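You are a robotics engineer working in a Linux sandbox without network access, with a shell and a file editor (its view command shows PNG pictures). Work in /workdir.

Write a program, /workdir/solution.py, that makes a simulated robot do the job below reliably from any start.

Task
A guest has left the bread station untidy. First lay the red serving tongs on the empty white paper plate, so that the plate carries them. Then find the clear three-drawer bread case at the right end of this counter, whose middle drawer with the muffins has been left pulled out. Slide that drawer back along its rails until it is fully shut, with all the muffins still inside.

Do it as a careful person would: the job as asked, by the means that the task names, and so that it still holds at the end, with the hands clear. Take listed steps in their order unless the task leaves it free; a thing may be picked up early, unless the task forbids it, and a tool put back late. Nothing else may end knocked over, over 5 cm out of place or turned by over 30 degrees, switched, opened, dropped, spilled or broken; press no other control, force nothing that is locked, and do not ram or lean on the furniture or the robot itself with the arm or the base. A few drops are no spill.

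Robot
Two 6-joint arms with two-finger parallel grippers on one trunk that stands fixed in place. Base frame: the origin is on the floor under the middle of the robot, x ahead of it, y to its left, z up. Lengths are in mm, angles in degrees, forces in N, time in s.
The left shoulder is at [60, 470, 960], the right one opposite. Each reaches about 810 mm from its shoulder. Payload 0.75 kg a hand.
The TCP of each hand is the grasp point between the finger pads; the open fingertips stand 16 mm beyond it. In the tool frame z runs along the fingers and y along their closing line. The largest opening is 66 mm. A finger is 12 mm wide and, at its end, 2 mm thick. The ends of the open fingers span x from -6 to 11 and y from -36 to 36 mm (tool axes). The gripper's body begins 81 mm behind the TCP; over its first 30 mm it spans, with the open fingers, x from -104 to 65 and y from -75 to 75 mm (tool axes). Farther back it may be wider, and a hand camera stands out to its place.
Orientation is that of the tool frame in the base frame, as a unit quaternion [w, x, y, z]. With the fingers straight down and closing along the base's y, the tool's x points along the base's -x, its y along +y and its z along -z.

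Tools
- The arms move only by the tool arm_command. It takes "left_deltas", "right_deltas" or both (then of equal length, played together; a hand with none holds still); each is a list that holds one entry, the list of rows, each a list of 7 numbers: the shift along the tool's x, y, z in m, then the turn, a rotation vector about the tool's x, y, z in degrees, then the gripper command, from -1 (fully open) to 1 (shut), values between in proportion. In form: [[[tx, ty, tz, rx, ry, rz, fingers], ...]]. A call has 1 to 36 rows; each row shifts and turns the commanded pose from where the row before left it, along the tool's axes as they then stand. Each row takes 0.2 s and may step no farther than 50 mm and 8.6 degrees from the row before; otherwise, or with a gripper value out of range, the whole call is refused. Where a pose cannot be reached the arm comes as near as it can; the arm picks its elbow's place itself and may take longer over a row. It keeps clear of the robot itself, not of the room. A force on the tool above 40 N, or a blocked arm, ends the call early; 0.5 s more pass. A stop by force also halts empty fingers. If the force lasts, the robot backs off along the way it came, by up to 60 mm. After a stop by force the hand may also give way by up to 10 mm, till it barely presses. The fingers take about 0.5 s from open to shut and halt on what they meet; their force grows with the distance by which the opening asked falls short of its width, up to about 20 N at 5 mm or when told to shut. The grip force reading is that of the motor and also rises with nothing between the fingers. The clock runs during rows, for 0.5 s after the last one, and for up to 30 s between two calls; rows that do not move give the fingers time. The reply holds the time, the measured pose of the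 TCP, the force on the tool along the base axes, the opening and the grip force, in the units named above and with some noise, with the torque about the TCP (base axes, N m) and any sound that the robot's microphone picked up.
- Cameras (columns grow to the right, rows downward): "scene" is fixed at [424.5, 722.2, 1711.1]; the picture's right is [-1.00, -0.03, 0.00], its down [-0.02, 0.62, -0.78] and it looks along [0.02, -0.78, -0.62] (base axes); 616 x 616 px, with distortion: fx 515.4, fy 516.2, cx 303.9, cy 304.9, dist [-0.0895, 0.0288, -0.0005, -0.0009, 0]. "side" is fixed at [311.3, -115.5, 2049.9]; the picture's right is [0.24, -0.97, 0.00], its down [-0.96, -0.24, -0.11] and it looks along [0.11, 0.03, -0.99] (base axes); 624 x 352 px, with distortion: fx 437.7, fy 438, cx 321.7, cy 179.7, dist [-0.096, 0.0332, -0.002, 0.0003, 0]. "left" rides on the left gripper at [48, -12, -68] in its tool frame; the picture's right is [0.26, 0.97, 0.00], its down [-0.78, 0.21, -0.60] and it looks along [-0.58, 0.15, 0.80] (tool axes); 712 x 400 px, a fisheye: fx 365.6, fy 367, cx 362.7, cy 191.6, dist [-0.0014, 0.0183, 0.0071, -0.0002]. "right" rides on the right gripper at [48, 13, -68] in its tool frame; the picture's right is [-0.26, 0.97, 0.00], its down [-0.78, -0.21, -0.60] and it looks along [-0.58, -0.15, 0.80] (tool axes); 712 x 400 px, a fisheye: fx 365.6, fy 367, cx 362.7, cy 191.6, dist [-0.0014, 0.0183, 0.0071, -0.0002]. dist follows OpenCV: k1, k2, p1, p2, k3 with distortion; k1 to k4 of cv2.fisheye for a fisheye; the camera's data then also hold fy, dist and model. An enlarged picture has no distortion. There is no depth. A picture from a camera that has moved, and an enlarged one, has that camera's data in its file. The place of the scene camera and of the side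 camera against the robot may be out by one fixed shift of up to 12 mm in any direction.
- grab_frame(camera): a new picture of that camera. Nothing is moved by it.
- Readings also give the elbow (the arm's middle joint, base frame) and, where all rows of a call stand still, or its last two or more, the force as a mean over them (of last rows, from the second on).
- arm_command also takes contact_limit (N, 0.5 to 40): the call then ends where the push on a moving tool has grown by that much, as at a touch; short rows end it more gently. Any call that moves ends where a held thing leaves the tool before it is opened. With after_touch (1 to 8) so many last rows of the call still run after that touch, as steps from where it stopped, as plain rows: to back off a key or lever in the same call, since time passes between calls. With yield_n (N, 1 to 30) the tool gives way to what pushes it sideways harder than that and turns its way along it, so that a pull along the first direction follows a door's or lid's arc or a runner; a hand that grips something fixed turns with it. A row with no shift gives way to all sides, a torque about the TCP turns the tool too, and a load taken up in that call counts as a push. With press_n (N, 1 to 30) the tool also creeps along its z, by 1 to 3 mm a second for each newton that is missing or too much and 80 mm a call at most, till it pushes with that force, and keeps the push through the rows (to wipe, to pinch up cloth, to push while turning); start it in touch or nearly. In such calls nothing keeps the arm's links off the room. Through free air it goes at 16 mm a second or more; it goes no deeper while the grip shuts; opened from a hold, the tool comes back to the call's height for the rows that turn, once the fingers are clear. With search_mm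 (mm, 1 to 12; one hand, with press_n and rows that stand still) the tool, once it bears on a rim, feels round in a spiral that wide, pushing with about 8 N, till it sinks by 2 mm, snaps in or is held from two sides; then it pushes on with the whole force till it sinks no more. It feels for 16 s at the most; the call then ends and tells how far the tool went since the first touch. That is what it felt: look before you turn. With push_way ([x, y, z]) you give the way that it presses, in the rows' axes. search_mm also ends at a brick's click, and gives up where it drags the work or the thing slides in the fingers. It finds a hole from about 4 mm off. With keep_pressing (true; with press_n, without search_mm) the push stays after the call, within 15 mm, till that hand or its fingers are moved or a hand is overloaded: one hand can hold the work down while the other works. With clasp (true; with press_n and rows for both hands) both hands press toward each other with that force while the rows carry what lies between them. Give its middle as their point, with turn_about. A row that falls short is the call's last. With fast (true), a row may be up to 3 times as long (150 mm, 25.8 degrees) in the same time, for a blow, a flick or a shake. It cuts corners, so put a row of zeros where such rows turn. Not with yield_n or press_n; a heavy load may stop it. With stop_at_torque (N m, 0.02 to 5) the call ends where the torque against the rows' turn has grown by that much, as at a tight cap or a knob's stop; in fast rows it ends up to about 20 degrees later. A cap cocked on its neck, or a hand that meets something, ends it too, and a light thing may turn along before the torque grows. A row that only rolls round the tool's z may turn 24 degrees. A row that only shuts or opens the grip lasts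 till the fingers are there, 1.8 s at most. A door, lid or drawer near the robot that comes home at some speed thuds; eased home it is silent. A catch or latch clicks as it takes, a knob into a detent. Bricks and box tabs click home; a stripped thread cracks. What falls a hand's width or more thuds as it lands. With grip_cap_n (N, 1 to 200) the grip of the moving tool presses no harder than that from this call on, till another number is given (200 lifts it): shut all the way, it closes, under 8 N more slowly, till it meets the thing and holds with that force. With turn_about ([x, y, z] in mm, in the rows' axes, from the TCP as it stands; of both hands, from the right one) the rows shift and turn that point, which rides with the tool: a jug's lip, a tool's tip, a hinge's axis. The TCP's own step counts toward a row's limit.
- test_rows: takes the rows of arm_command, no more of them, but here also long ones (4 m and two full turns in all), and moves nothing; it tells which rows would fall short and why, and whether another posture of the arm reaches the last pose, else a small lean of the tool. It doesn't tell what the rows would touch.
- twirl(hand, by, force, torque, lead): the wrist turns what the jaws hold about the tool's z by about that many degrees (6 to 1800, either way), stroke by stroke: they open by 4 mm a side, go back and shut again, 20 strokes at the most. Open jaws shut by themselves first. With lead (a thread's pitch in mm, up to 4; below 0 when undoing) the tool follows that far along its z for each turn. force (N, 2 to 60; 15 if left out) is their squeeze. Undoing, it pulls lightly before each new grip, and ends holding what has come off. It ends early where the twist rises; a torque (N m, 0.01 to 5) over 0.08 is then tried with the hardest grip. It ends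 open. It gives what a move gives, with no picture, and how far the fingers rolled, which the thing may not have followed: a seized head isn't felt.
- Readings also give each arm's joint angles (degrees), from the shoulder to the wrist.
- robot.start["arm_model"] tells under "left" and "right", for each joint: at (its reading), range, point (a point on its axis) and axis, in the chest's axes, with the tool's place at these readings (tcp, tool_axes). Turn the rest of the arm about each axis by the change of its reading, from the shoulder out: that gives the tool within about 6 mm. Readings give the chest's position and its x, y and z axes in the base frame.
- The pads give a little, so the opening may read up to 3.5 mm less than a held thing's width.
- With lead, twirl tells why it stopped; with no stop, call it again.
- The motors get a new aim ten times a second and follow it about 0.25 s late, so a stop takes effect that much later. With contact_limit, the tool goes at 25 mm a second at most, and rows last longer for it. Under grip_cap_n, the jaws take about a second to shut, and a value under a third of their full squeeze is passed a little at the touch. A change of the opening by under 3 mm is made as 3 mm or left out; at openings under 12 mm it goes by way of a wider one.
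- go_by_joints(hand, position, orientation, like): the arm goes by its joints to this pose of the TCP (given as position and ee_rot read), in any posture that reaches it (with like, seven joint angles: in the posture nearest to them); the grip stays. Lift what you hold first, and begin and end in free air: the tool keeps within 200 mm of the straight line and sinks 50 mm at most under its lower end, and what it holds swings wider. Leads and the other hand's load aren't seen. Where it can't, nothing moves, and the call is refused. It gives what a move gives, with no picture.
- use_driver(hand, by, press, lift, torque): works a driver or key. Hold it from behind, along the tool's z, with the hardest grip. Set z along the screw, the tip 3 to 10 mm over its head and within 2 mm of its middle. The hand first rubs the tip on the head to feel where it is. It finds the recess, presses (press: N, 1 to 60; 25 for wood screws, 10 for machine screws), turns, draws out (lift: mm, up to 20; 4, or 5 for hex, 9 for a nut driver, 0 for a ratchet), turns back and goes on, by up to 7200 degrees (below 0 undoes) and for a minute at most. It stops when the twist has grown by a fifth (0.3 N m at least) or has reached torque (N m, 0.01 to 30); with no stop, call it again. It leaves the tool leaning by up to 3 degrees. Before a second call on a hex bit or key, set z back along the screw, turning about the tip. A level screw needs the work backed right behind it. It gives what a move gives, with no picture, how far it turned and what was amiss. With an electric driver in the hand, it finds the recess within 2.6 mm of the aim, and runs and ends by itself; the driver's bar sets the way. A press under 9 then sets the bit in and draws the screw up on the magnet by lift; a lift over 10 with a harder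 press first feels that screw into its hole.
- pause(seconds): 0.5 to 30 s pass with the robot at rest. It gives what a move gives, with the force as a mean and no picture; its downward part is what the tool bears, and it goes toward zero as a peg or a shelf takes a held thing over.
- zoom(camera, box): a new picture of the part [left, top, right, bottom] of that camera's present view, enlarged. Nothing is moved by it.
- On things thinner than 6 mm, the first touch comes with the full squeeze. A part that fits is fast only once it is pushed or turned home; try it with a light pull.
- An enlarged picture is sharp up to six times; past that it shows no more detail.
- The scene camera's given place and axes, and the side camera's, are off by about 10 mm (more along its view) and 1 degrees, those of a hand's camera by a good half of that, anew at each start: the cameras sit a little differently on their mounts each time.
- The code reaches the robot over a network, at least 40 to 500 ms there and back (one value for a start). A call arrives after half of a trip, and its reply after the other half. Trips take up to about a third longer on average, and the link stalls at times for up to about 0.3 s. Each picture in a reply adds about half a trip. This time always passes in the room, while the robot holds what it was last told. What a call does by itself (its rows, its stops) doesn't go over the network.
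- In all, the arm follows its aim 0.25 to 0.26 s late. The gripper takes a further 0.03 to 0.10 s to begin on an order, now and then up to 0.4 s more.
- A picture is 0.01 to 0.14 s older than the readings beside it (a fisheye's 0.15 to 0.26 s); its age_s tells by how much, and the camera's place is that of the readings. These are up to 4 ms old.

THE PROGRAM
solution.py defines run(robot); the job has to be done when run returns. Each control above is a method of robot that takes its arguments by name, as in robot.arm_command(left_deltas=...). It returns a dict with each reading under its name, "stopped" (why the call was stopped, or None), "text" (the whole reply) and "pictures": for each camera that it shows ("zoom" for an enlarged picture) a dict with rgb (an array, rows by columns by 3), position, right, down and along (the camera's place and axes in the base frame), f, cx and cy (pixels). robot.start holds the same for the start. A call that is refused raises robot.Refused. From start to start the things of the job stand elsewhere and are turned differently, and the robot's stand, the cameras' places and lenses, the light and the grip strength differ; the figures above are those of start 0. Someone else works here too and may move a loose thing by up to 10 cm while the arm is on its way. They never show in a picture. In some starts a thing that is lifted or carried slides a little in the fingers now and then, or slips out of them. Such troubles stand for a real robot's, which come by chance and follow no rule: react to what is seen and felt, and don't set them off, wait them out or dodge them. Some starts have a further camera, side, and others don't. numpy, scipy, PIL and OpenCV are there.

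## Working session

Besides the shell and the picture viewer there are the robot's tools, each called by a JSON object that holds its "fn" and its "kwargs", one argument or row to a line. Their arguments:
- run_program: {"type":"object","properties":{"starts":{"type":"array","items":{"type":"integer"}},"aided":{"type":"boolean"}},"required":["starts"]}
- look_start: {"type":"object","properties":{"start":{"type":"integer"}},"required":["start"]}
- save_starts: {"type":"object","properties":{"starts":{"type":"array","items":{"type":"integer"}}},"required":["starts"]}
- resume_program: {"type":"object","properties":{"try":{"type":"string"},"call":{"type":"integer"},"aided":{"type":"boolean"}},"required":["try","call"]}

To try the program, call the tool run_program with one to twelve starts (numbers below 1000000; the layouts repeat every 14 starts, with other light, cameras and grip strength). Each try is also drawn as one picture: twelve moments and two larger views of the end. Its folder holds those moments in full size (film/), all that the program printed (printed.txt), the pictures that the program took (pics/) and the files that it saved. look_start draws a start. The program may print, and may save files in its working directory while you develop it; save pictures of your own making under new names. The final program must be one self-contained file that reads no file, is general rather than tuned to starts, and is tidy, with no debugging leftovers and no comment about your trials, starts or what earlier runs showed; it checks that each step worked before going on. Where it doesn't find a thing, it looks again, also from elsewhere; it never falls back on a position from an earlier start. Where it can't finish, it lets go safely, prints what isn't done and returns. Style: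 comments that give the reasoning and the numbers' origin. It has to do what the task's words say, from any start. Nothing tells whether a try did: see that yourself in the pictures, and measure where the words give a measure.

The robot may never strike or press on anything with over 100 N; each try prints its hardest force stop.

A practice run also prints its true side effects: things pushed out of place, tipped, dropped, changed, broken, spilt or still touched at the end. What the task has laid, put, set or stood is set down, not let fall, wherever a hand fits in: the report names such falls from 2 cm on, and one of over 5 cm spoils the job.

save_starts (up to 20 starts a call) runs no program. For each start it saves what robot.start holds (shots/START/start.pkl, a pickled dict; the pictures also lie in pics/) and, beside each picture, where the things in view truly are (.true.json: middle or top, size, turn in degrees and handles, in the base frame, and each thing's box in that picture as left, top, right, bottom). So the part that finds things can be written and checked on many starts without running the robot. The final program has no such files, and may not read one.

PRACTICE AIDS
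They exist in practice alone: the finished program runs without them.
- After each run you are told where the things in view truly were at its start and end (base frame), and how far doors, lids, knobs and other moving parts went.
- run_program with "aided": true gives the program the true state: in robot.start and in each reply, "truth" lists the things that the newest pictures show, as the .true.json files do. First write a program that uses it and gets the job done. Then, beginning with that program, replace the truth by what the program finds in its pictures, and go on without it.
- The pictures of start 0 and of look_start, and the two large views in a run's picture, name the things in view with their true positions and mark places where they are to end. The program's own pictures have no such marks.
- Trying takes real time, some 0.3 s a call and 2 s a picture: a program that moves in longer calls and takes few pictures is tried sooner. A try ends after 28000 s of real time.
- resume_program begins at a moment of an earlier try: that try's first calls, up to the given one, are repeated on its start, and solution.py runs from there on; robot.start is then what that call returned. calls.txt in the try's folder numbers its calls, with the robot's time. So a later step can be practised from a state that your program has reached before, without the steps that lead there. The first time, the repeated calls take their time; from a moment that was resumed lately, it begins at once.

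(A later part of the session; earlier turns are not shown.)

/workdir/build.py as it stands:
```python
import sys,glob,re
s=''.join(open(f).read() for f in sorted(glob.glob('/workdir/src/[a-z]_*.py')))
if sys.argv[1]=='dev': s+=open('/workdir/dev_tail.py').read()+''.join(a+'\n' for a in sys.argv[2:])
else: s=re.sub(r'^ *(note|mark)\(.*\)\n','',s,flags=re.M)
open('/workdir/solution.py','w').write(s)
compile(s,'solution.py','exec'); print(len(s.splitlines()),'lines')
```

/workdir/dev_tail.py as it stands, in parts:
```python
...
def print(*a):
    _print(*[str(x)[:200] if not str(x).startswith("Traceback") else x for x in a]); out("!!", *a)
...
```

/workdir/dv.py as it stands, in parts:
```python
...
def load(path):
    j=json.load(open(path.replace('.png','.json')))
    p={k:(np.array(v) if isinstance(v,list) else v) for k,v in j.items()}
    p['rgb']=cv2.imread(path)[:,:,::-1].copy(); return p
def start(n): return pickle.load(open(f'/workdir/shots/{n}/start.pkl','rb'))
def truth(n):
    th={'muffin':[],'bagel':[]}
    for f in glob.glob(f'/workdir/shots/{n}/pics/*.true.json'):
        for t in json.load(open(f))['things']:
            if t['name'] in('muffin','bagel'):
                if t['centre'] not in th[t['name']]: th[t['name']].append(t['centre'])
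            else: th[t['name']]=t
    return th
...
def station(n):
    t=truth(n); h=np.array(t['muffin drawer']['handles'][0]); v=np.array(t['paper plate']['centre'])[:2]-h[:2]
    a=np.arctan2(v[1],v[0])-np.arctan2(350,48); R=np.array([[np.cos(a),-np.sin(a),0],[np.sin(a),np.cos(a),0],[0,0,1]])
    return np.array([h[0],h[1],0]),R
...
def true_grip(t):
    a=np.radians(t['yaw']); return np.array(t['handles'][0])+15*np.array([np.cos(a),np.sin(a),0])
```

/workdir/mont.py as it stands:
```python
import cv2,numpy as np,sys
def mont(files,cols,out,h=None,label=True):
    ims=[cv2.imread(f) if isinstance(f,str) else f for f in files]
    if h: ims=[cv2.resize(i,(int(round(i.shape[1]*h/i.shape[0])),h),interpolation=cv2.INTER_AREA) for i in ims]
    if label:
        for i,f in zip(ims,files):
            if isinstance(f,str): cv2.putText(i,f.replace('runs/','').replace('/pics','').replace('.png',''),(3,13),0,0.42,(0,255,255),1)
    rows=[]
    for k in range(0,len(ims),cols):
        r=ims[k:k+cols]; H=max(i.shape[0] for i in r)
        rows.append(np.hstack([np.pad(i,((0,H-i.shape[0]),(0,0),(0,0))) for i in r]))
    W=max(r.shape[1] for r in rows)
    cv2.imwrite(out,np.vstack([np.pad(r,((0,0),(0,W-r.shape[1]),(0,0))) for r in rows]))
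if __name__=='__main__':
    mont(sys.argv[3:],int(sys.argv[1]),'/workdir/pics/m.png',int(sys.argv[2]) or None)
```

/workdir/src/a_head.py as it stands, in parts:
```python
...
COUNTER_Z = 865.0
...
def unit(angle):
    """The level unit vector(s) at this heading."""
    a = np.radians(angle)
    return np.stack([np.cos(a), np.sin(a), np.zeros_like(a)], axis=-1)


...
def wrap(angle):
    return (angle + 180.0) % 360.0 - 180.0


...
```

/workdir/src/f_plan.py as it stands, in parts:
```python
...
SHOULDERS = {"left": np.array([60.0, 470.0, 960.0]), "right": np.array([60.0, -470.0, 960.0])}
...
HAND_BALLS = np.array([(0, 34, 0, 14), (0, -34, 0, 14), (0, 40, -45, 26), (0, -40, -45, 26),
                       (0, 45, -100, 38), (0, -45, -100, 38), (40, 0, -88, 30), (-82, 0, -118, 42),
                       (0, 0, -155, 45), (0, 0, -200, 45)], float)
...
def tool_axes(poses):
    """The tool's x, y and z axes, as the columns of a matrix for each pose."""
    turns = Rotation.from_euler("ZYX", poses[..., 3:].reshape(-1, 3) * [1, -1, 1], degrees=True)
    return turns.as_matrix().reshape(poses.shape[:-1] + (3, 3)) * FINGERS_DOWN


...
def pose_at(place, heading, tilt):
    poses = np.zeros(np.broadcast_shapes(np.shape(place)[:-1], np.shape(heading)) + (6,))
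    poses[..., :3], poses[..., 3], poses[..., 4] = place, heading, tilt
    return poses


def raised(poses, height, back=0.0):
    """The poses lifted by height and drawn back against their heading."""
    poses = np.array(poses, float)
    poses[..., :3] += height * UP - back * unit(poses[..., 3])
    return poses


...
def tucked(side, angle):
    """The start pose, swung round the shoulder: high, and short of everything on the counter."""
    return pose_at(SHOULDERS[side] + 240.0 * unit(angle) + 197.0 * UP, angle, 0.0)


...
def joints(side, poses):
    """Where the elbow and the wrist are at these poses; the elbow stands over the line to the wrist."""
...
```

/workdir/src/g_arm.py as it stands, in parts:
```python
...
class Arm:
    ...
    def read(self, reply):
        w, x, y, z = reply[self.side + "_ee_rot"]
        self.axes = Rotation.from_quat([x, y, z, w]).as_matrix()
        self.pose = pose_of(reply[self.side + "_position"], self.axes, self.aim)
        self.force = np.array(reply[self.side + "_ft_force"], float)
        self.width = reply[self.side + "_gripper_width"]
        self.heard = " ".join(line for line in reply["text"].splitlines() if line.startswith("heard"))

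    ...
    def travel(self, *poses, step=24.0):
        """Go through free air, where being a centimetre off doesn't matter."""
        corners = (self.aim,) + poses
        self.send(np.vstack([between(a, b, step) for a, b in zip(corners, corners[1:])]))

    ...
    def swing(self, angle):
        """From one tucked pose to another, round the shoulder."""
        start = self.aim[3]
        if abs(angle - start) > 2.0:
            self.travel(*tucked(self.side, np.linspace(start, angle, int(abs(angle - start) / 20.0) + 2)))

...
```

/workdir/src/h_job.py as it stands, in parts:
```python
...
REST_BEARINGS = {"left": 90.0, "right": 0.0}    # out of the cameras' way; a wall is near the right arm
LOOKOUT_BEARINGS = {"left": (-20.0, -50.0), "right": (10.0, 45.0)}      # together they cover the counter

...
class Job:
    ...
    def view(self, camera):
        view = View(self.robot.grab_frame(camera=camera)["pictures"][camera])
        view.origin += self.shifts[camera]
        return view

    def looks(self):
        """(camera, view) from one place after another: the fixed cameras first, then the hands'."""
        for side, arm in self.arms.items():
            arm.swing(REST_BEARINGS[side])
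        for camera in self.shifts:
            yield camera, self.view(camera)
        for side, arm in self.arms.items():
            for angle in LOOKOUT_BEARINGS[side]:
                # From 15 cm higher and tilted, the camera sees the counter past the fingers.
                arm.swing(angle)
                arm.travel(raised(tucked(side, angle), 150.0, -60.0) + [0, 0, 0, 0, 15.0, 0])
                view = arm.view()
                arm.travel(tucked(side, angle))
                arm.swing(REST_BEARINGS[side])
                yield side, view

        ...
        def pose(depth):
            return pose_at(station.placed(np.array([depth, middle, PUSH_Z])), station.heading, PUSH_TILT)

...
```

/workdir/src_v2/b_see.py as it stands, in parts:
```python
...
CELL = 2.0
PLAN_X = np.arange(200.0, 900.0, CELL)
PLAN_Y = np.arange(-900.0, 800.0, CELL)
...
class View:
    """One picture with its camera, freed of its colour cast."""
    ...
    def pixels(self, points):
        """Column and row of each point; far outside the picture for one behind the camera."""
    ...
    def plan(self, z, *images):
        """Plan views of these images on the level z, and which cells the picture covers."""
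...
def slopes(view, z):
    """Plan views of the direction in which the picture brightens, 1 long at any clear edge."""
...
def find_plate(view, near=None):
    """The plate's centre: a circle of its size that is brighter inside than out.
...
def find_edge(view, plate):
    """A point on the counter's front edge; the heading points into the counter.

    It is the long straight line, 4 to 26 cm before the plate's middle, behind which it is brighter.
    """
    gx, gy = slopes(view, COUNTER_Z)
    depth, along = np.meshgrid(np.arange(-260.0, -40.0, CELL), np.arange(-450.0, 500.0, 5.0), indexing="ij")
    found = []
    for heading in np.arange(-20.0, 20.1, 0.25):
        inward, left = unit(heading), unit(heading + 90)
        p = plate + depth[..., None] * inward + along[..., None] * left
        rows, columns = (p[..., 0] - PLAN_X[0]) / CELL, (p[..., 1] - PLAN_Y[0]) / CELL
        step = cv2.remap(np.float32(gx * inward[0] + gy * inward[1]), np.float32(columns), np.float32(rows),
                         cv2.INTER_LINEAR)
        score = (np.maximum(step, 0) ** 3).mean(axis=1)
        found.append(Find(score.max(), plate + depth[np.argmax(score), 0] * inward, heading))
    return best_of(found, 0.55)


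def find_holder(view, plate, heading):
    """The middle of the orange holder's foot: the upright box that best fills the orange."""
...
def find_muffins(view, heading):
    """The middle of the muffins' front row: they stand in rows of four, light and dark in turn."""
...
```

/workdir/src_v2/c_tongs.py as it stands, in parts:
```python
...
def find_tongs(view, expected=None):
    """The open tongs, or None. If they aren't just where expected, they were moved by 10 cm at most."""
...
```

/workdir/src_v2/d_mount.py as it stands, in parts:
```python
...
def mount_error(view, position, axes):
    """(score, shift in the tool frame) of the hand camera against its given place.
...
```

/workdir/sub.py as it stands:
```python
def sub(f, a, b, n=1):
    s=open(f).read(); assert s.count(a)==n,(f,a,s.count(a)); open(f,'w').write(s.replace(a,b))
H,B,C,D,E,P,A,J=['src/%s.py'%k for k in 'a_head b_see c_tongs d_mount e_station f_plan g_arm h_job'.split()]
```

View /workdir/pics/m.png

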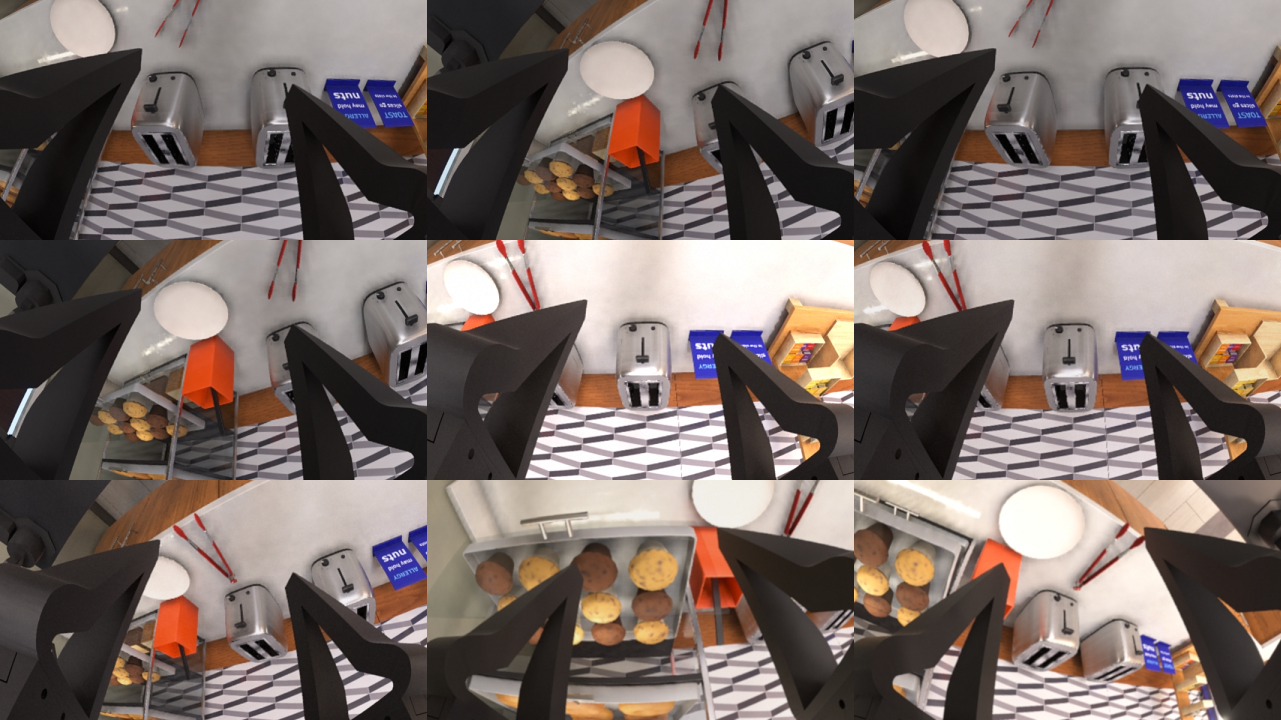

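```bash
cd /workdir && python3 - <<'EOF'
from sub import *
sub(J,'''                # From 15 cm higher and tilted, the camera sees the counter past the fingers.
                arm.swing(angle)
                arm.travel(raised(tucked(side, angle), 150.0, -60.0) + [0, 0, 0, 0, 15.0, 0])
''','''                arm.swing(angle)
                arm.travel(raised(tucked(side, angle), 100.0, 20.0))    # as high as the arm goes with ease
''')
sub(J,'{"left": (-20.0, -50.0), "right": (10.0, 45.0)}      #','{"left": (-48.0, -25.0), "right": (12.0, 42.0)}      #')
sub(B,'''    gx, gy = slopes(view, COUNTER_Z)
    depth, along''','''    gx, gy = slopes(view, COUNTER_Z)
    inside, = view.plan(COUNTER_Z)
    depth, along''')
sub(B,'''        rows, columns = (p[..., 0] - PLAN_X[0]) / CELL, (p[..., 1] - PLAN_Y[0]) / CELL
        step = cv2.remap(np.float32(gx * inward[0] + gy * inward[1]), np.float32(columns), np.float32(rows),
                         cv2.INTER_LINEAR)
        score = (np.maximum(step, 0) ** 3).mean(axis=1)
''','''        cells = np.float32((p[..., 1::-1] - [PLAN_Y[0], PLAN_X[0]]) / CELL)
        step, shown = (cv2.remap(np.float32(image), cells, None, cv2.INTER_LINEAR)
                       for image in (gx * inward[0] + gy * inward[1], inside))
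        # A hand camera has little more than half of that length in view.
        score = (np.maximum(step, 0) ** 3).mean(axis=1) / np.maximum(shown.mean(axis=1), 0.6)
''')
EOF
cat > t18.py <<'EOF'
from dv import *
import sys
SC=[]
def note(*a): SC.append(a[2].score)
exec(''.join(open(f).read() for f in sorted(glob.glob('src/[a-f]_*.py'))))
np.set_printoptions(precision=0,suppress=True,linewidth=200)
for n in map(int,sys.argv[1:]):
    S=start(n); T=truth(n); o,R=station(n); hd=np.degrees(np.arctan2(R[1,0],R[0,0])); line='%d'%n
    for cam in ('scene','side'):
        if cam not in S['pictures']: continue
        v=View(S['pictures'][cam]); SC.clear()
        p=find_plate(v); P=np.array(T['paper plate']['centre']); pl=p.place if p else P
        e=find_edge(v,pl); h=find_holder(v,pl,hd); m=find_muffins(v,hd)
        f=lambda x,t:'None' if not x else str(((x.place-o)@R-t)[:2])
        line+=' | %s %s P%s E%s H%s M%s'%(cam,' '.join('%.2f'%s for s in SC),f(p,[48,350,0]),e and '%.0f,%.1f'%(((e.place-o)@R)[0]+63,e.heading-hd),f(h,[218,300,0]),f(m,[88,0,0]))
    print(line,flush=True)
EOF
export OMP_NUM_THREADS=1 OPENBLAS_NUM_THREADS=1
python3 t18.py $(seq 0 2 38) > o1.txt & python3 t18.py $(seq 1 2 39) > o2.txt; wait; sort -n o1.txt o2.txt | cut -d'|' -f1,2; python3 build.py dev "BLIND = True"
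```

```text
0 | scene 0.83 0.94 0.87 0.90 P[ 20. -25.] E15,-0.9 H[ 19. -29.] M[ 11. -33.] 
1 | scene 0.79 0.98 0.89 0.76 P[13.  9.] E12,-0.1 H[8. 6.] M[ 5. 10.] 
2 | scene 0.87 0.95 0.84 0.83 P[-0. 17.] E-1,-0.7 H[ 1. 13.] M[-1. 27.] 
3 | scene 0.94 0.92 0.80 0.86 P[ 30. -12.] E31,0.8 H[ 34. -18.] M[36. -4.] 
4 | scene 0.44 0.55 0.82 0.77 PNone E-15,-0.7 H[-9. 12.] M[-10.  34.] 
5 | scene 0.83 0.78 0.48 0.89 P[-9. 21.] E-20,-0.5 H[-2. 42.] M[-11.   4.] 
6 | scene 0.77 0.91 0.86 0.85 P[ -1. -10.] E-4,-0.2 H[-3. -8.] M[-5.  2.] 
7 | scene 0.95 0.93 0.73 0.85 P[ 3. -8.] E2,0.6 H[  5. -10.] M[6. 5.] 
8 | scene 0.82 0.97 0.82 0.73 P[-32.  -1.] E-27,-0.1 H[-26.  -4.] M[-25.  19.] 
9 | scene 0.83 0.89 0.80 0.84 P[  2. -23.] E3,1.2 H[  2. -18.] M[13. -1.] 
10 | scene 0.87 0.96 0.86 0.86 P[ -3. -42.] E-4,-0.8 H[ -1. -44.] M[ -4. -40.] 
11 | scene 0.89 0.87 0.81 0.84 P[-1.  2.] E4,0.4 H[ 0. -1.] M[ 2. 20.] 
12 | scene 0.96 0.93 0.84 0.86 P[ 14. -47.] E13,-0.2 H[ 20. -60.] M[ 15. -61.] 
13 | scene 0.95 0.92 0.81 0.81 P[25. -3.] E20,0.1 H[ 27. -10.] M[26. -3.] 
14 | scene 0.95 0.96 0.84 0.81 P[  4. -13.] E5,0.8 H[ 13. -15.] M[15. -7.] 
15 | scene 0.96 0.87 0.78 0.84 P[16.  1.] E9,-0.3 H[ 18. -14.] M[8. 4.] 
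16 | scene 0.93 0.97 0.81 0.82 P[-10.   3.] E-9,-0.4 H[-11.  -1.] M[-11.  21.] 
17 | scene 0.81 0.86 0.84 0.86 P[0. 4.] E3,-0.8 H[ 0. -2.] M[-4. 16.] 
18 | scene 0.89 0.87 0.85 0.89 P[  6. -21.] E7,-0.5 H[  8. -26.] M[  6. -21.] 
19 | scene 0.96 0.89 0.79 0.79 P[-17.  15.] E-20,-0.0 H[-20.   9.] M[-18.  29.] 
20 | scene 0.87 0.97 0.93 0.71 P[ 27. -82.] E24,-0.7 H[ 27. -84.] M[ 18. -97.] 
21 | scene 0.76 0.94 0.83 0.83 P[ 11. -11.] E10,0.4 H[  5. -10.] M[ 7. 13.] 
22 | scene 0.96 0.97 0.86 0.81 P[-30.   5.] E-29,-1.3 H[-26.  -8.] M[-33.   9.] 
23 | scene 0.97 0.90 0.77 0.77 P[-8. 17.] E-15,-0.3 H[-4.  6.] M[-17.  35.] 
24 | scene 0.84 0.95 0.87 0.75 P[  9. -19.] E10,-0.0 H[  8. -19.] M[  8. -15.] 
25 | scene 0.84 0.94 0.48 0.90 P[15.  5.] E2,1.2 H[12. -6.] M[21.  3.] 
26 | scene 0.82 0.88 0.85 0.83 P[ 11. -23.] E8,0.1 H[  8. -22.] M[ 10. -20.] 
27 | scene 0.82 0.99 0.82 0.85 P[7. 3.] E8,1.1 H[11.  2.] M[14. 13.] 
28 | scene 0.69 0.93 0.84 0.85 P[ 2. -1.] E-1,-0.9 H[-7. -5.] M[-13.  17.] 
29 | scene 0.95 0.87 0.80 0.82 P[-14.  -5.] E-17,-0.1 H[-14. -12.] M[-10.   1.] 
30 | scene 0.79 0.95 0.85 0.83 P[ 4. -5.] E3,-0.2 H[ 3. -7.] M[1. 1.] 
31 | scene 0.86 0.87 0.86 0.87 P[-14.  -4.] E-15,-0.5 H[-10.  -6.] M[-12.   6.] 
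32 | scene 0.96 0.99 0.82 0.82 P[-9.  7.] E-8,-0.2 H[-7. -2.] M[-10.  16.] 
33 | scene 0.88 0.86 0.62 0.86 P[-42.   0.] E-55,-0.0 H[-53.  -6.] M[-39.  -2.] 
34 | scene 0.88 0.90 0.51 0.90 P[15.  4.] E4,-0.7 H[17. 10.] M[10. -6.] 
35 | scene 0.93 0.87 0.84 0.82 P[21. -6.] E16,0.9 H[25. -8.] M[27. -4.] 
36 | scene 0.82 0.96 0.90 0.84 P[ -4. -21.] E-3,-0.6 H[  6. -28.] M[ -1. -43.] 
37 | scene 0.90 0.95 0.85 0.75 P[-10. -31.] E-7,-0.8 H[ -4. -40.] M[ -9. -29.] 
38 | scene 0.96 0.96 0.77 0.79 P[2. 8.] E5,-0.5 H[-4. -0.] M[-5. 32.] 
39 | scene 0.86 0.99 0.80 0.75 P[  8. -23.] E11,0.7 H[ 13. -26.] M[ 14. -12.] 
1268 lines
```

{"fn": "run_program", "kwargs": {
  "starts": [3,2,7],
  "aided": true
}}

```text
start 3: the program ran to its end; ended at 129 s after 52 calls; force stops 0; side effects: none; picture: runs/011_start3/film.png
truly, at the start (base frame, mm): roll tongs middle [453.0, 281.0, 878.0], turned -36.0 degrees; paper plate middle [460.0, -46.0, 873.0], turned -90.0 degrees; muffin drawer middle [549.0, -396.0, 1096.0], slid to 150.0 (shut 0.0, open 230.0); muffin middle [501.0, -441.0, 1104.0], turned 12.0 degrees; muffin middle [499.0, -535.0, 1104.0], turned -12.0 degrees; muffin middle [500.0, -350.0, 1104.0], turned 176.0 degrees; muffin middle [589.0, -442.0, 1104.0], turned 86.0 degrees; muffin middle [500.0, -259.0, 1104.0], turned 134.0 degrees; muffin middle [587.0, -535.0, 1104.0], turned -115.0 degrees; muffin middle [588.0, -352.0, 1104.0], turned 73.0 degrees; muffin middle [588.0, -259.0, 1104.0], turned 48.0 degrees; bagel middle [659.0, -516.0, 1273.0]; muffin middle [676.0, -443.0, 1104.0], turned 96.0 degrees; bagel middle [658.0, -398.0, 1273.0]; muffin middle [676.0, -534.0, 1104.0], turned -86.0 degrees; muffin middle [677.0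, -350.0, 1104.0], turned 97.0 degrees
truly, at the end (base frame, mm): roll tongs middle [453.0, 281.0, 878.0], turned -36.0 degrees; paper plate middle [460.0, -46.0, 873.0], turned -90.0 degrees; muffin drawer middle [549.0, -396.0, 1096.0], slid to 150.0 (shut 0.0, open 230.0); muffin middle [501.0, -441.0, 1104.0], turned 12.0 degrees; muffin middle [499.0, -535.0, 1104.0], turned -12.0 degrees; muffin middle [500.0, -350.0, 1104.0], turned 176.0 degrees; muffin middle [589.0, -442.0, 1104.0], turned 86.0 degrees; muffin middle [500.0, -259.0, 1104.0], turned 134.0 degrees; muffin middle [587.0, -535.0, 1104.0], turned -115.0 degrees; muffin middle [588.0, -352.0, 1104.0], turned 73.0 degrees; muffin middle [588.0, -259.0, 1104.0], turned 48.0 degrees; muffin middle [676.0, -443.0, 1104.0], turned 96.0 degrees; muffin middle [676.0, -534.0, 1104.0], turned -86.0 degrees; bagel middle [659.0, -516.0, 1273.0]; bagel middle [658.0, -398.0, 1273.0]; muffin middle [677.0, -350.0, 1104.0], turned 97.0 degrees
truly, parts that move: muffin drawer slides from 0 (shut) to 230 (open) mm: 150 at the start, 150 to 150 on the way, 150 at the end; bagel drawer slides from 0 (shut) to 230 (open) mm: -0 at the start, -0 to -0 on the way, -0 at the end
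Not done: the tongs aren't on the plate and the drawer isn't shut, because no camera shows the muffins.
cpu 6

start 2: the program ran to its end; ended at 111 s after 43 calls; force stops 0; side effects: none; picture: runs/011_start2/film.png
truly, at the start (base frame, mm): roll tongs middle [591.0, 187.0, 880.0], turned 174.0 degrees; paper plate middle [564.0, 3.0, 873.0], turned -91.0 degrees; muffin drawer middle [648.0, -348.0, 1096.0], slid to 150.0 (shut 0.0, open 230.0); muffin middle [597.0, -487.0, 1104.0], turned -13.0 degrees; muffin middle [600.0, -393.0, 1104.0], turned 11.0 degrees; muffin middle [600.0, -301.0, 1104.0], turned 176.0 degrees; muffin middle [685.0, -488.0, 1104.0], turned -116.0 degrees; muffin middle [687.0, -395.0, 1104.0], turned 85.0 degrees; muffin middle [601.0, -210.0, 1104.0], turned 133.0 degrees; muffin middle [688.0, -304.0, 1104.0], turned 72.0 degrees
truly, at the end (base frame, mm): roll tongs middle [591.0, 187.0, 880.0], turned 174.0 degrees; paper plate middle [564.0, 3.0, 873.0], turned -91.0 degrees; muffin drawer middle [648.0, -348.0, 1096.0], slid to 150.0 (shut 0.0, open 230.0); muffin middle [597.0, -487.0, 1104.0], turned -13.0 degrees; muffin middle [600.0, -393.0, 1104.0], turned 11.0 degrees; muffin middle [600.0, -301.0, 1104.0], turned 176.0 degrees; muffin middle [685.0, -488.0, 1104.0], turned -116.0 degrees; muffin middle [687.0, -395.0, 1104.0], turned 85.0 degrees; muffin middle [601.0, -210.0, 1104.0], turned 133.0 degrees; muffin middle [688.0, -304.0, 1104.0], turned 72.0 degrees
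truly, parts that move: muffin drawer slides from 0 (shut) to 230 (open) mm: 150 at the start, 150 to 150 on the way, 150 at the end
Not done: the tongs aren't on the plate and the drawer isn't shut, because no camera shows the holder.
cpu 3

start 7: the program ran to its end; ended at 452 s after 192 calls; force stops 0; side effects: none; picture: runs/011_start7/film.png
truly, at the start (base frame, mm): roll tongs middle [512.0, -4.0, 880.0], turned 174.0 degrees; paper plate middle [492.0, -200.0, 873.0], turned -95.0 degrees; muffin drawer middle [553.0, -556.0, 1096.0], slid to 150.0 (shut 0.0, open 230.0); muffin middle [508.0, -506.0, 1104.0], turned 172.0 degrees; muffin middle [515.0, -415.0, 1104.0], turned 129.0 degrees; muffin middle [501.0, -597.0, 1104.0], turned 8.0 degrees; muffin middle [493.0, -691.0, 1104.0], turned -17.0 degrees; muffin middle [595.0, -515.0, 1104.0], turned 68.0 degrees; muffin middle [603.0, -422.0, 1104.0], turned 43.0 degrees; muffin middle [589.0, -605.0, 1104.0], turned 82.0 degrees; muffin middle [580.0, -698.0, 1104.0], turned -119.0 degrees; muffin middle [685.0, -520.0, 1104.0], turned 92.0 degrees; bagel middle [661.0, -566.0, 1273.0]; bagel middle [674.0, -445.0, 1273.0]; muffin middle [691.0, -429.0, 1104.0], turned 156.0 degrees; muffin middle [676.0, -613.0, 1104.0], turned 92.0 degrees
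truly, at the end (base frame, mm): roll tongs middle [475.0, -213.0, 897.0], turned -128.0 degrees; paper plate middle [496.0, -200.0, 873.0], turned -93.0 degrees; muffin drawer middle [702.0, -568.0, 1096.0], slid to -0.0 (shut 0.0, open 230.0); muffin middle [657.0, -518.0, 1104.0], turned 172.0 degrees; muffin middle [665.0, -428.0, 1104.0], turned 129.0 degrees; muffin middle [651.0, -609.0, 1104.0], turned 8.0 degrees; bagel middle [661.0, -566.0, 1273.0]; bagel middle [674.0, -445.0, 1273.0]; muffin middle [642.0, -703.0, 1104.0], turned -17.0 degrees; bagel middle [653.0, -684.0, 1273.0]; bagel drawer middle [702.0, -568.0, 1284.0], slid to -0.0 (shut 0.0, open 230.0); bread slice middle [705.0, -444.0, 967.0]; bread slice middle [694.0, -568.0, 967.0]; bread slice middle [705.0, -444.0, 954.0]; bread slice middle [694.0, -568.0, 954.0]; muffin middle [745.0, -527.0, 1104.0], turned 68.0 degrees
truly, parts that move: muffin drawer slides from 0 (shut) to 230 (open) mm: 150 at the start, -0 to 150 on the way, -0 at the end; bagel toaster browning dial turns from 0 (shut) to 250 (open) degrees: 100 at the start, 100 to 100 on the way, 100 at the end; bagel toaster cancel button slides from 0 (shut) to 2 (open) mm: -0 at the start, -0 to -0 on the way, -0 at the end; bagel toaster lever slides from 0 (shut) to 76 (open) mm: -0 at the start, -0 to -0 on the way, -0 at the end; bread toaster browning dial turns from 0 (shut) to 250 (open) degrees: 100 at the start, 100 to 100 on the way, 100 at the end; bread toaster lever slides from 0 (shut) to 76 (open) mm: -0 at the start, -0 to -0 on the way, -0 at the end; bread cupboard door turns from 0 (shut) to 100 (open) degrees: 0 at the start, 0 to 0 on the way, 0 at the end; bagel drawer slides from 0 (shut) to 230 (open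) mm: -0 at the start, -0 to -0 on the way, -0 at the end
Done: the tongs lie on the plate and the drawer is shut.
cpu 38
```

```bash
cd /workdir && for s in 3 2; do grep -h "best\|pic left\|pic right" runs/011_start$s/trace.txt | grep -A1 "pic" | grep best | cut -c9- | tr '\n' '|'; echo; done; python3 - <<'EOF'
import glob,cv2,numpy as np
F=[f for s in (3,2) for f in [f for f in sorted(glob.glob(f'runs/011_start{s}/pics/*.png')) if ('left' in f or 'right' in f) and '000_' not in f][-4:]]
ims=[cv2.resize(cv2.imread(f),None,fx=.5,fy=.5,interpolation=cv2.INTER_AREA) for f in F]
cv2.imwrite('pics/m.png',np.vstack([np.hstack(ims[i:i+4]) for i in range(0,len(ims),4)]))
EOF
```

```text
0.65 0.97 [456. -32.] 0.0|0.55 0.83 [305.6 -86.7] 20.0|0.30 0.58 [550. -70.] 20.0|0.40 0.07 [356. -90.] 16.0|0.40 0.04 [472. -50.] 16.0|0.40 0.33 [ 544. -480.] 16.0|0.40 0.21 [ 490. -200.] 16.0|
0.65 0.78 [610. -50.] 0.0|0.55 0.99 [458.  -50.7] 0.2|0.30 0.18 [466. 102.] 0.2|0.30 0.19 [516. 122.] 0.2|0.30 0.00 [ 200. -900.] 0.2|0.30 0.21 [ 362. -150.] 0.2|
```

View /workdir/pics/m.png

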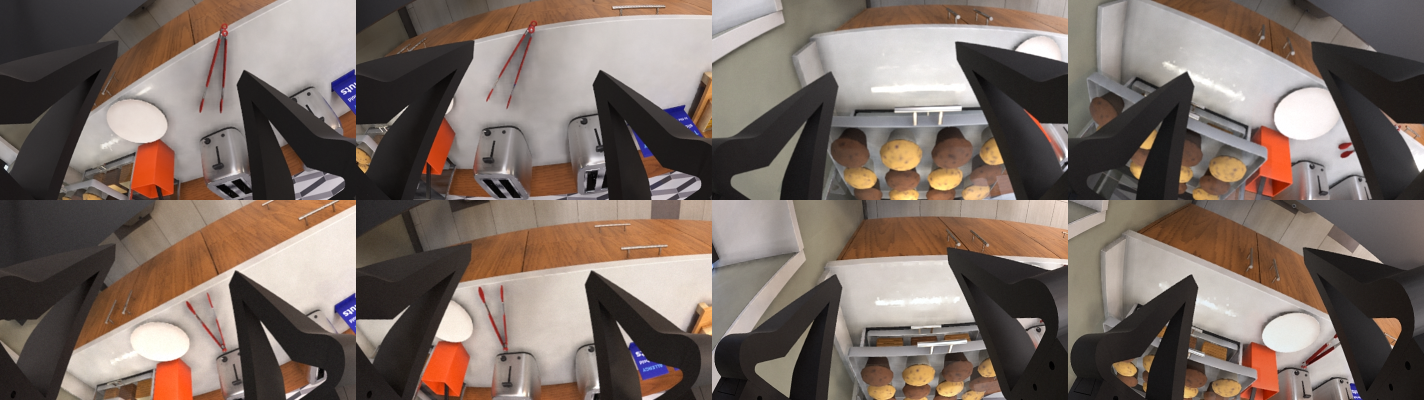

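{"fn": "save_starts", "kwargs": {
  "starts": [40,41,42,43,44,45,46,47,48,49,50,51,52,53,54,55,56,57,58,59]
}}

```text
shots/40: start.pkl, pics/000_scene.true.json, pics/000_right.true.json, pics/000_left.true.json, pics/000_side.true.json
shots/41: start.pkl, pics/000_scene.true.json, pics/000_right.true.json, pics/000_left.true.json, pics/000_side.true.json
shots/42: start.pkl, pics/000_scene.true.json, pics/000_right.true.json, pics/000_left.true.json, pics/000_side.true.json
shots/43: start.pkl, pics/000_scene.true.json, pics/000_right.true.json, pics/000_left.true.json, pics/000_side.true.json
shots/44: start.pkl, pics/000_scene.true.json, pics/000_right.true.json, pics/000_left.true.json, pics/000_side.true.json
shots/45: start.pkl, pics/000_scene.true.json, pics/000_right.true.json, pics/000_left.true.json, pics/000_side.true.json
shots/46: start.pkl, pics/000_scene.true.json, pics/000_right.true.json, pics/000_left.true.json, pics/000_side.true.json
shots/47: start.pkl, pics/000_scene.true.json, pics/000_right.true.json, pics/000_left.true.json, pics/000_side.true.json
shots/48: start.pkl, pics/000_scene.true.json, pics/000_right.true.json, pics/000_left.true.json, pics/000_side.true.json
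shots/49: start.pkl, pics/000_scene.true.json, pics/000_right.true.json, pics/000_left.true.json, pics/000_side.true.json
shots/50: start.pkl, pics/000_scene.true.json, pics/000_right.true.json, pics/000_left.true.json, pics/000_side.true.json
shots/51: start.pkl, pics/000_scene.true.json, pics/000_right.true.json, pics/000_left.true.json, pics/000_side.true.json
shots/52: start.pkl, pics/000_scene.true.json, pics/000_right.true.json, pics/000_left.true.json, pics/000_side.true.json
shots/53: start.pkl, pics/000_scene.true.json, pics/000_right.true.json, pics/000_left.true.json, pics/000_side.true.json
shots/54: start.pkl, pics/000_scene.true.json, pics/000_right.true.json, pics/000_left.true.json, pics/000_side.true.json
shots/55: start.pkl, pics/000_scene.true.json, pics/000_right.true.json, pics/000_left.true.json, pics/000_side.true.json
shots/56: start.pkl, pics/000_scene.true.json, pics/000_right.true.json, pics/000_left.true.json, pics/000_side.true.json
shots/57: start.pkl, pics/000_scene.true.json, pics/000_right.true.json, pics/000_left.true.json, pics/000_side.true.json
shots/58: start.pkl, pics/000_scene.true.json, pics/000_right.true.json, pics/000_left.true.json, pics/000_side.true.json
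shots/59: start.pkl, pics/000_scene.true.json, pics/000_right.true.json, pics/000_left.true.json, pics/000_side.true.json
```

{"fn": "save_starts", "kwargs": {
  "starts": [60,61,62,63,64,65,66,67,68,69,70,71,72,73,74,75,76,77,78,79]
}}

```text
shots/60: start.pkl, pics/000_scene.true.json, pics/000_right.true.json, pics/000_left.true.json, pics/000_side.true.json
shots/61: start.pkl, pics/000_scene.true.json, pics/000_right.true.json, pics/000_left.true.json, pics/000_side.true.json
shots/62: start.pkl, pics/000_scene.true.json, pics/000_right.true.json, pics/000_left.true.json, pics/000_side.true.json
shots/63: start.pkl, pics/000_scene.true.json, pics/000_right.true.json, pics/000_left.true.json, pics/000_side.true.json
shots/64: start.pkl, pics/000_scene.true.json, pics/000_right.true.json, pics/000_left.true.json, pics/000_side.true.json
shots/65: start.pkl, pics/000_scene.true.json, pics/000_right.true.json, pics/000_left.true.json, pics/000_side.true.json
shots/66: start.pkl, pics/000_scene.true.json, pics/000_right.true.json, pics/000_left.true.json, pics/000_side.true.json
shots/67: start.pkl, pics/000_scene.true.json, pics/000_right.true.json, pics/000_left.true.json, pics/000_side.true.json
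shots/68: start.pkl, pics/000_scene.true.json, pics/000_right.true.json, pics/000_left.true.json, pics/000_side.true.json
shots/69: start.pkl, pics/000_scene.true.json, pics/000_right.true.json, pics/000_left.true.json, pics/000_side.true.json
shots/70: start.pkl, pics/000_scene.true.json, pics/000_right.true.json, pics/000_left.true.json, pics/000_side.true.json
shots/71: start.pkl, pics/000_scene.true.json, pics/000_right.true.json, pics/000_left.true.json, pics/000_side.true.json
shots/72: start.pkl, pics/000_scene.true.json, pics/000_right.true.json, pics/000_left.true.json, pics/000_side.true.json
shots/73: start.pkl, pics/000_scene.true.json, pics/000_right.true.json, pics/000_left.true.json, pics/000_side.true.json
shots/74: start.pkl, pics/000_scene.true.json, pics/000_right.true.json, pics/000_left.true.json, pics/000_side.true.json
shots/75: start.pkl, pics/000_scene.true.json, pics/000_right.true.json, pics/000_left.true.json, pics/000_side.true.json
shots/76: start.pkl, pics/000_scene.true.json, pics/000_right.true.json, pics/000_left.true.json, pics/000_side.true.json
shots/77: start.pkl, pics/000_scene.true.json, pics/000_right.true.json, pics/000_left.true.json, pics/000_side.true.json
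shots/78: start.pkl, pics/000_scene.true.json, pics/000_right.true.json, pics/000_left.true.json, pics/000_side.true.json
shots/79: start.pkl, pics/000_scene.true.json, pics/000_right.true.json, pics/000_left.true.json, pics/000_side.true.json
```

{"fn": "save_starts", "kwargs": {
  "starts": [80,81,82,83,84,85,86,87,88,89,90,91,92,93,94,95,96,97,98,99]
}}

```text
shots/80: start.pkl, pics/000_scene.true.json, pics/000_right.true.json, pics/000_left.true.json, pics/000_side.true.json
shots/81: start.pkl, pics/000_scene.true.json, pics/000_right.true.json, pics/000_left.true.json, pics/000_side.true.json
shots/82: start.pkl, pics/000_scene.true.json, pics/000_right.true.json, pics/000_left.true.json, pics/000_side.true.json
shots/83: start.pkl, pics/000_scene.true.json, pics/000_right.true.json, pics/000_left.true.json, pics/000_side.true.json
shots/84: start.pkl, pics/000_scene.true.json, pics/000_right.true.json, pics/000_left.true.json, pics/000_side.true.json
shots/85: start.pkl, pics/000_scene.true.json, pics/000_right.true.json, pics/000_left.true.json, pics/000_side.true.json
shots/86: start.pkl, pics/000_scene.true.json, pics/000_right.true.json, pics/000_left.true.json, pics/000_side.true.json
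shots/87: start.pkl, pics/000_scene.true.json, pics/000_right.true.json, pics/000_left.true.json, pics/000_side.true.json
shots/88: start.pkl, pics/000_scene.true.json, pics/000_right.true.json, pics/000_left.true.json, pics/000_side.true.json
shots/89: start.pkl, pics/000_scene.true.json, pics/000_right.true.json, pics/000_left.true.json, pics/000_side.true.json
shots/90: start.pkl, pics/000_scene.true.json, pics/000_right.true.json, pics/000_left.true.json, pics/000_side.true.json
shots/91: start.pkl, pics/000_scene.true.json, pics/000_right.true.json, pics/000_left.true.json, pics/000_side.true.json
shots/92: start.pkl, pics/000_scene.true.json, pics/000_right.true.json, pics/000_left.true.json, pics/000_side.true.json
shots/93: start.pkl, pics/000_scene.true.json, pics/000_right.true.json, pics/000_left.true.json, pics/000_side.true.json
shots/94: start.pkl, pics/000_scene.true.json, pics/000_right.true.json, pics/000_left.true.json, pics/000_side.true.json
shots/95: start.pkl, pics/000_scene.true.json, pics/000_right.true.json, pics/000_left.true.json, pics/000_side.true.json
shots/96: start.pkl, pics/000_scene.true.json, pics/000_right.true.json, pics/000_left.true.json, pics/000_side.true.json
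shots/97: start.pkl, pics/000_scene.true.json, pics/000_right.true.json, pics/000_left.true.json, pics/000_side.true.json
shots/98: start.pkl, pics/000_scene.true.json, pics/000_right.true.json, pics/000_left.true.json, pics/000_side.true.json
shots/99: start.pkl, pics/000_scene.true.json, pics/000_right.true.json, pics/000_left.true.json, pics/000_side.true.json
```

```bash
cd /workdir && python3 - <<'EOF'
from sub import *
sub(J,'''                arm.travel(raised(tucked(side, angle), 100.0, 20.0))    # as high as the arm goes with ease
''','''                # As high as the arm goes with ease, and tilted so as to see from the edge to the case.
                arm.travel(pose_at(raised(tucked(side, angle), 100.0, 20.0)[:3], angle, 10.0))
''')
sub(B,"np.arange(-20.0, 20.1, 0.25):","np.arange(-14.0, 14.1, 0.25):    # the robot faces the counter")
EOF
cat > t18.py <<'EOF'
from dv import *
import sys
SC=[]
def note(*a): SC.append(a[2].score)
exec(''.join(open(f).read() for f in sorted(glob.glob('src/[a-f]_*.py'))))
np.set_printoptions(precision=0,suppress=True,linewidth=200)
res={}
for n in map(int,sys.argv[2:]):
    S=start(n); T=truth(n); o,R=station(n); hd=np.degrees(np.arctan2(R[1,0],R[0,0]))
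    for cam in ('scene','side'):
        if cam not in S['pictures']: continue
        v=View(S['pictures'][cam]); SC.clear()
        p=find_plate(v); P=np.array(T['paper plate']['centre']); pl=p.place if p else P
        e=find_edge(v,pl); h=find_holder(v,pl,hd); m=find_muffins(v,hd); t=find_tongs(v)
        f=lambda x,t:None if not x else ((x.place-o)@R-t)[:2]
        res[n,cam]=dict(sc=list(SC)+[t.match if t else 0],P=f(p,[48,350,0]),E=e and (((e.place-o)@R)[0]+63,e.heading-hd),H=f(h,[218,300,0]),M=f(m,[88,0,0]),T=f(t,(true_grip(T['roll tongs'])-o)@R),Th=t and wrap(t.heading-T['roll tongs']['yaw']))
    for side in ('left','right'):
        w,x,y,z=S[side+'_ee_rot']; res[n,side]=mount_error(View(S['pictures'][side]),np.array(S[side+'_position']),Rotation.from_quat([x,y,z,w]).as_matrix())
pickle.dump(res,open(sys.argv[1],'wb'))
EOF
cat > t19.py <<'EOF'
import pickle,numpy as np,sys
np.set_printoptions(precision=2,suppress=True,linewidth=200)
R={}
for f in sys.argv[1:]: R.update(pickle.load(open(f,'rb')))
N=sorted({k[0] for k in R})
for cam in ('scene','side'):
    K=[n for n in N if (n,cam) in R]; sc=np.array([R[n,cam]['sc'] for n in K]); print(cam,len(K))
    for i,name in enumerate('plate edge holder muffins tongs'.split()):
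        print('  ',name,' '.join('%d:%.2f'%(K[j],sc[j,i]) for j in np.argsort(sc[:,i])[:9]))
    for n in K:
        r=R[n,cam]
        if r['P'] is None: continue
        d={k:(r[k]-r['P']).round() for k in 'HMT' if r[k] is not None and np.abs(r[k]-r['P']).max()>26}
        if r['E'] and (abs(r['E'][0]-r['P'][0])>16 or abs(r['E'][1])>2): d['E']=r['E']
        if r['Th'] and abs(r['Th'])>4: d['Th']=r['Th']
        if np.abs(r['P']).max()>55: d['P']=r['P']
        if d: print('     ',n,d)
for s in ('left','right'): print(s,sorted((round(R[n,s][0],2),n) for n in N)[:8])
EOF
export OMP_NUM_THREADS=1 OPENBLAS_NUM_THREADS=1
python3 t18.py r1.pkl $(seq 40 2 98) & python3 t18.py r2.pkl $(seq 41 2 99); wait; python3 t19.py r1.pkl r2.pkl
```

```text
scene 60
   plate 45:0.42 59:0.51 49:0.53 53:0.60 70:0.64 60:0.67 90:0.68 46:0.69 51:0.69
   edge 59:0.59 45:0.60 53:0.66 49:0.69 70:0.76 63:0.80 46:0.82 89:0.83 40:0.84
   holder 70:0.38 97:0.39 67:0.40 51:0.41 46:0.41 40:0.43 49:0.44 93:0.44 57:0.48
   muffins 70:0.71 68:0.74 82:0.76 59:0.76 90:0.77 92:0.77 97:0.77 51:0.78 69:0.78
   tongs 89:0.00 67:0.87 97:0.90 46:0.91 80:0.92 66:0.93 52:0.93 61:0.94 41:0.94
      90 {'M': array([-4., 30.])}
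side 60
   plate 95:0.81 61:0.84 85:0.85 50:0.85 71:0.85 89:0.86 99:0.86 52:0.86 80:0.86
   edge 98:0.69 80:0.76 84:0.76 70:0.79 64:0.83 58:0.83 95:0.83 42:0.83 79:0.85
   holder 95:0.36 85:0.36 50:0.47 80:0.50 64:0.50 71:0.51 76:0.54 99:0.54 70:0.57
   muffins 71:0.63 95:0.66 70:0.67 61:0.71 58:0.71 89:0.72 80:0.72 98:0.73 54:0.74
   tongs 40:0.00 41:0.00 44:0.00 48:0.00 54:0.00 62:0.00 58:0.00 70:0.00 65:0.00
left [(0.6, 77), (0.67, 86), (0.69, 58), (0.71, 65), (0.72, 42), (0.73, 64), (0.73, 80), (0.74, 55)]
right [(0.55, 72), (0.63, 86), (0.64, 42), (0.67, 57), (0.68, 55), (0.69, 41), (0.71, 71), (0.72, 53)]
```

```bash
cd /workdir && python3 - <<'EOF'
from dv import *
from mont import mont
def note(*a): pass
exec(''.join(open(f).read() for f in sorted(glob.glob('src/[a-f]_*.py'))))
ims=[]
for n in (45,59,49,53,70,60,90,46,51,97,67,89):
    S=start(n); T=truth(n); v=View(S['pictures']['scene']); o,R=station(n)
    c=v.pixels(o+R@[100,380,900]).astype(int); im=S['pictures']['scene']['rgb'][:,:,::-1]
    im=np.pad(im,((200,200),(200,200),(0,0)))[c[1]+200-90:c[1]+200+90,c[0]+200-100:c[0]+200+100]
    im=cv2.resize(im,None,fx=1.6,fy=1.6,interpolation=cv2.INTER_CUBIC)
    u=v.pixels(o+R@[218,355,965]).round().astype(int); w=np.s_[u[1]-5:u[1]+6,u[0]-5:u[0]+6]
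    print(n,'holder strength %.2f hue %.2f light %.2f'%(np.median(v.strength[w]),np.median(v.hue[w]),np.median(v.light[w])),np.median(S['pictures']['scene']['rgb'][w],axis=(0,1)))
    cv2.putText(im,str(n),(3,15),0,.6,(0,255,0),2); ims.append(im)
mont(ims,4,'pics/m.png')
EOF
```

```text
45 holder strength 0.65 hue 0.22 light 0.53 [169.  61.  31.]
59 holder strength 0.71 hue 0.25 light 0.62 [225.  79.  32.]
49 holder strength 0.87 hue 0.17 light 0.26 [117.  20.   1.]
53 holder strength 0.67 hue 0.24 light 0.62 [210.  76.  34.]
70 holder strength 0.85 hue 0.17 light 0.22 [85. 14.  0.]
60 holder strength 0.70 hue 0.24 light 0.58 [213.  68.  27.]
90 holder strength 0.70 hue 0.23 light 0.55 [191.  60.  25.]
46 holder strength 0.81 hue 0.13 light 0.18 [73. 10.  0.]
51 holder strength 0.87 hue 0.18 light 0.24 [113.  19.   0.]
97 holder strength 0.86 hue 0.12 light 0.22 [93. 11.  0.]
67 holder strength 0.73 hue 0.21 light 0.60 [184.  69.  25.]
89 holder strength 0.64 hue 0.22 light 0.53 [197.  71.  35.]
```

View /workdir/pics/m.png

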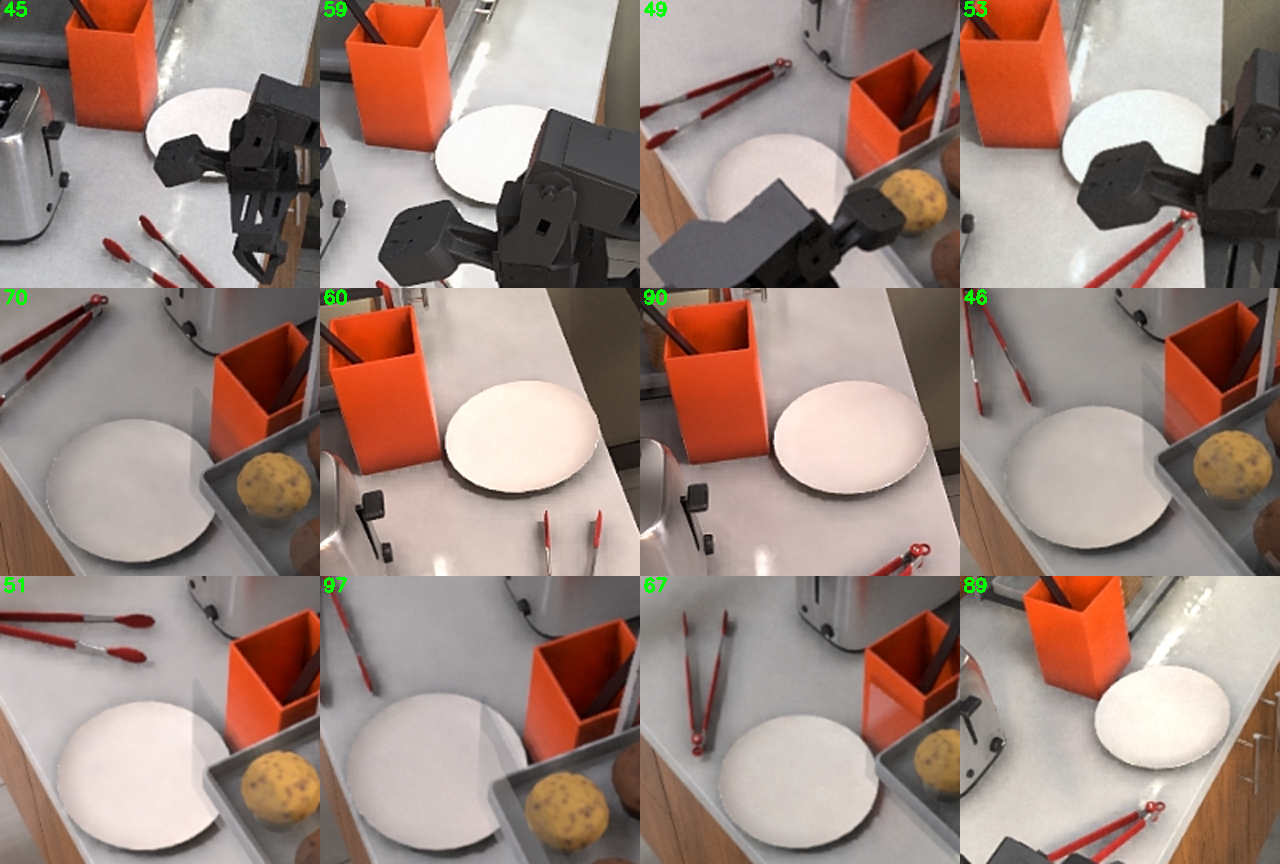

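```bash
cd /workdir && python3 - <<'EOF'
from dv import *
def note(*a): pass
exec(''.join(open(f).read() for f in sorted(glob.glob('src/[a-f]_*.py'))))
np.set_printoptions(precision=0,suppress=True,linewidth=200)
D=[]
for n in range(100):
    S=start(n); T=truth(n); o,R=station(n)
    D.append((n,{c:np.array(S['pictures'][c]['position']) for c in ('scene','side') if c in S['pictures']},o,R,true_grip(T['roll tongs']),T['roll tongs']['yaw']))
pickle.dump(D,open('cams.pkl','wb'))
print('no side',[d[0] for d in D if 'side' not in d[1]])
C=np.array([d[1]['scene'] for d in D]); print(C[np.argsort(C[:,1])][::4].T); C=np.array([d[1]['side'] for d in D if 'side' in d[1]]); print(C.min(0),C.max(0))
def balls(side,pose):
    ax=tool_axes(pose); e,w=joints(side,pose)
    p=np.vstack([pose[:3]+HAND_BALLS[:,:3]@ax.T,np.linspace(w,e,8),np.linspace(e,SHOULDERS[side],8)])
    return p,np.r_[HAND_BALLS[:,3],[35]*16]
for side,angs in (('right',(0,20,45,70,90,110)),('left',(0,45,70,90,110,-90))):
  for a in angs:
    p,r=balls(side,tucked(side,float(a))); bad=[]
    for n,cams,o,R,t,h in D:
        tg={'P':o+R@[48,350,880]+108*unit(np.arange(0,360,30.)),'T':t+np.linspace(-120,150,8)[:,None]*unit(h),'M':np.array([o+R@[x,y,1123] for x in(88,176) for y in(-138,-46,46,138)])}
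        for k,q in tg.items():
          for cn,c in cams.items():
            d=q-c; d/=np.linalg.norm(d,axis=1,keepdims=True); v=p-c
            g=(np.linalg.norm(np.cross(v[None],d[:,None]),axis=-1)-r).min(1)
            if (g<0).mean()>.1: bad.append('%d%s%s%.0f'%(n,cn[1],k,10*(g<0).mean()))
    print(side,a,len(bad),' '.join(bad[:22]))
EOF
```

```text
no side []
[[  61.  141.  120.  215.  173.  588.  592.  415.  395.   71.  449.  248.  325.  368.  473.  383.  389.  491.  664.  364.  365.  271.  270.  312.  334.]
 [-737. -576. -529. -491.  514.  537.  553.  565.  573.  610.  627.  638.  668.  689.  716.  720.  733.  752.  769.  776.  801.  899.  988. 1034. 1132.]
 [2107. 1827. 1835. 1894. 1875. 1884. 1871. 1906. 1901. 1788. 1834. 1798. 1784. 1865. 1763. 1734. 1720. 1684. 1627. 1635. 1650. 2044. 1944. 1916. 1768.]]
[  36. -335. 1984.] [ 718.  322. 2173.]
right 0 2 38iM1 49cP5
right 20 4 5cP2 46cP2 49cP7 49cT2
right 45 9 5cP2 25cP2 33cP2 40cP2 46cP2 49cT2 67cP2 70cP2 93cP2
right 70 0 
right 90 0 
right 110 0 
left 0 31 0cT1 3cT4 4cP8 4cT1 6cP2 13cT4 17cT1 45cP7 50cP2 50cT2 53cP5 53cT4 54cT1 56cT1 59cP7 59cT6 62cP2 62cT2 64cT4 69cT5 73cT1 76cT1
left 45 1 45cT4
left 70 0 
left 90 0 
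left 110 0 
left -90 0 
```

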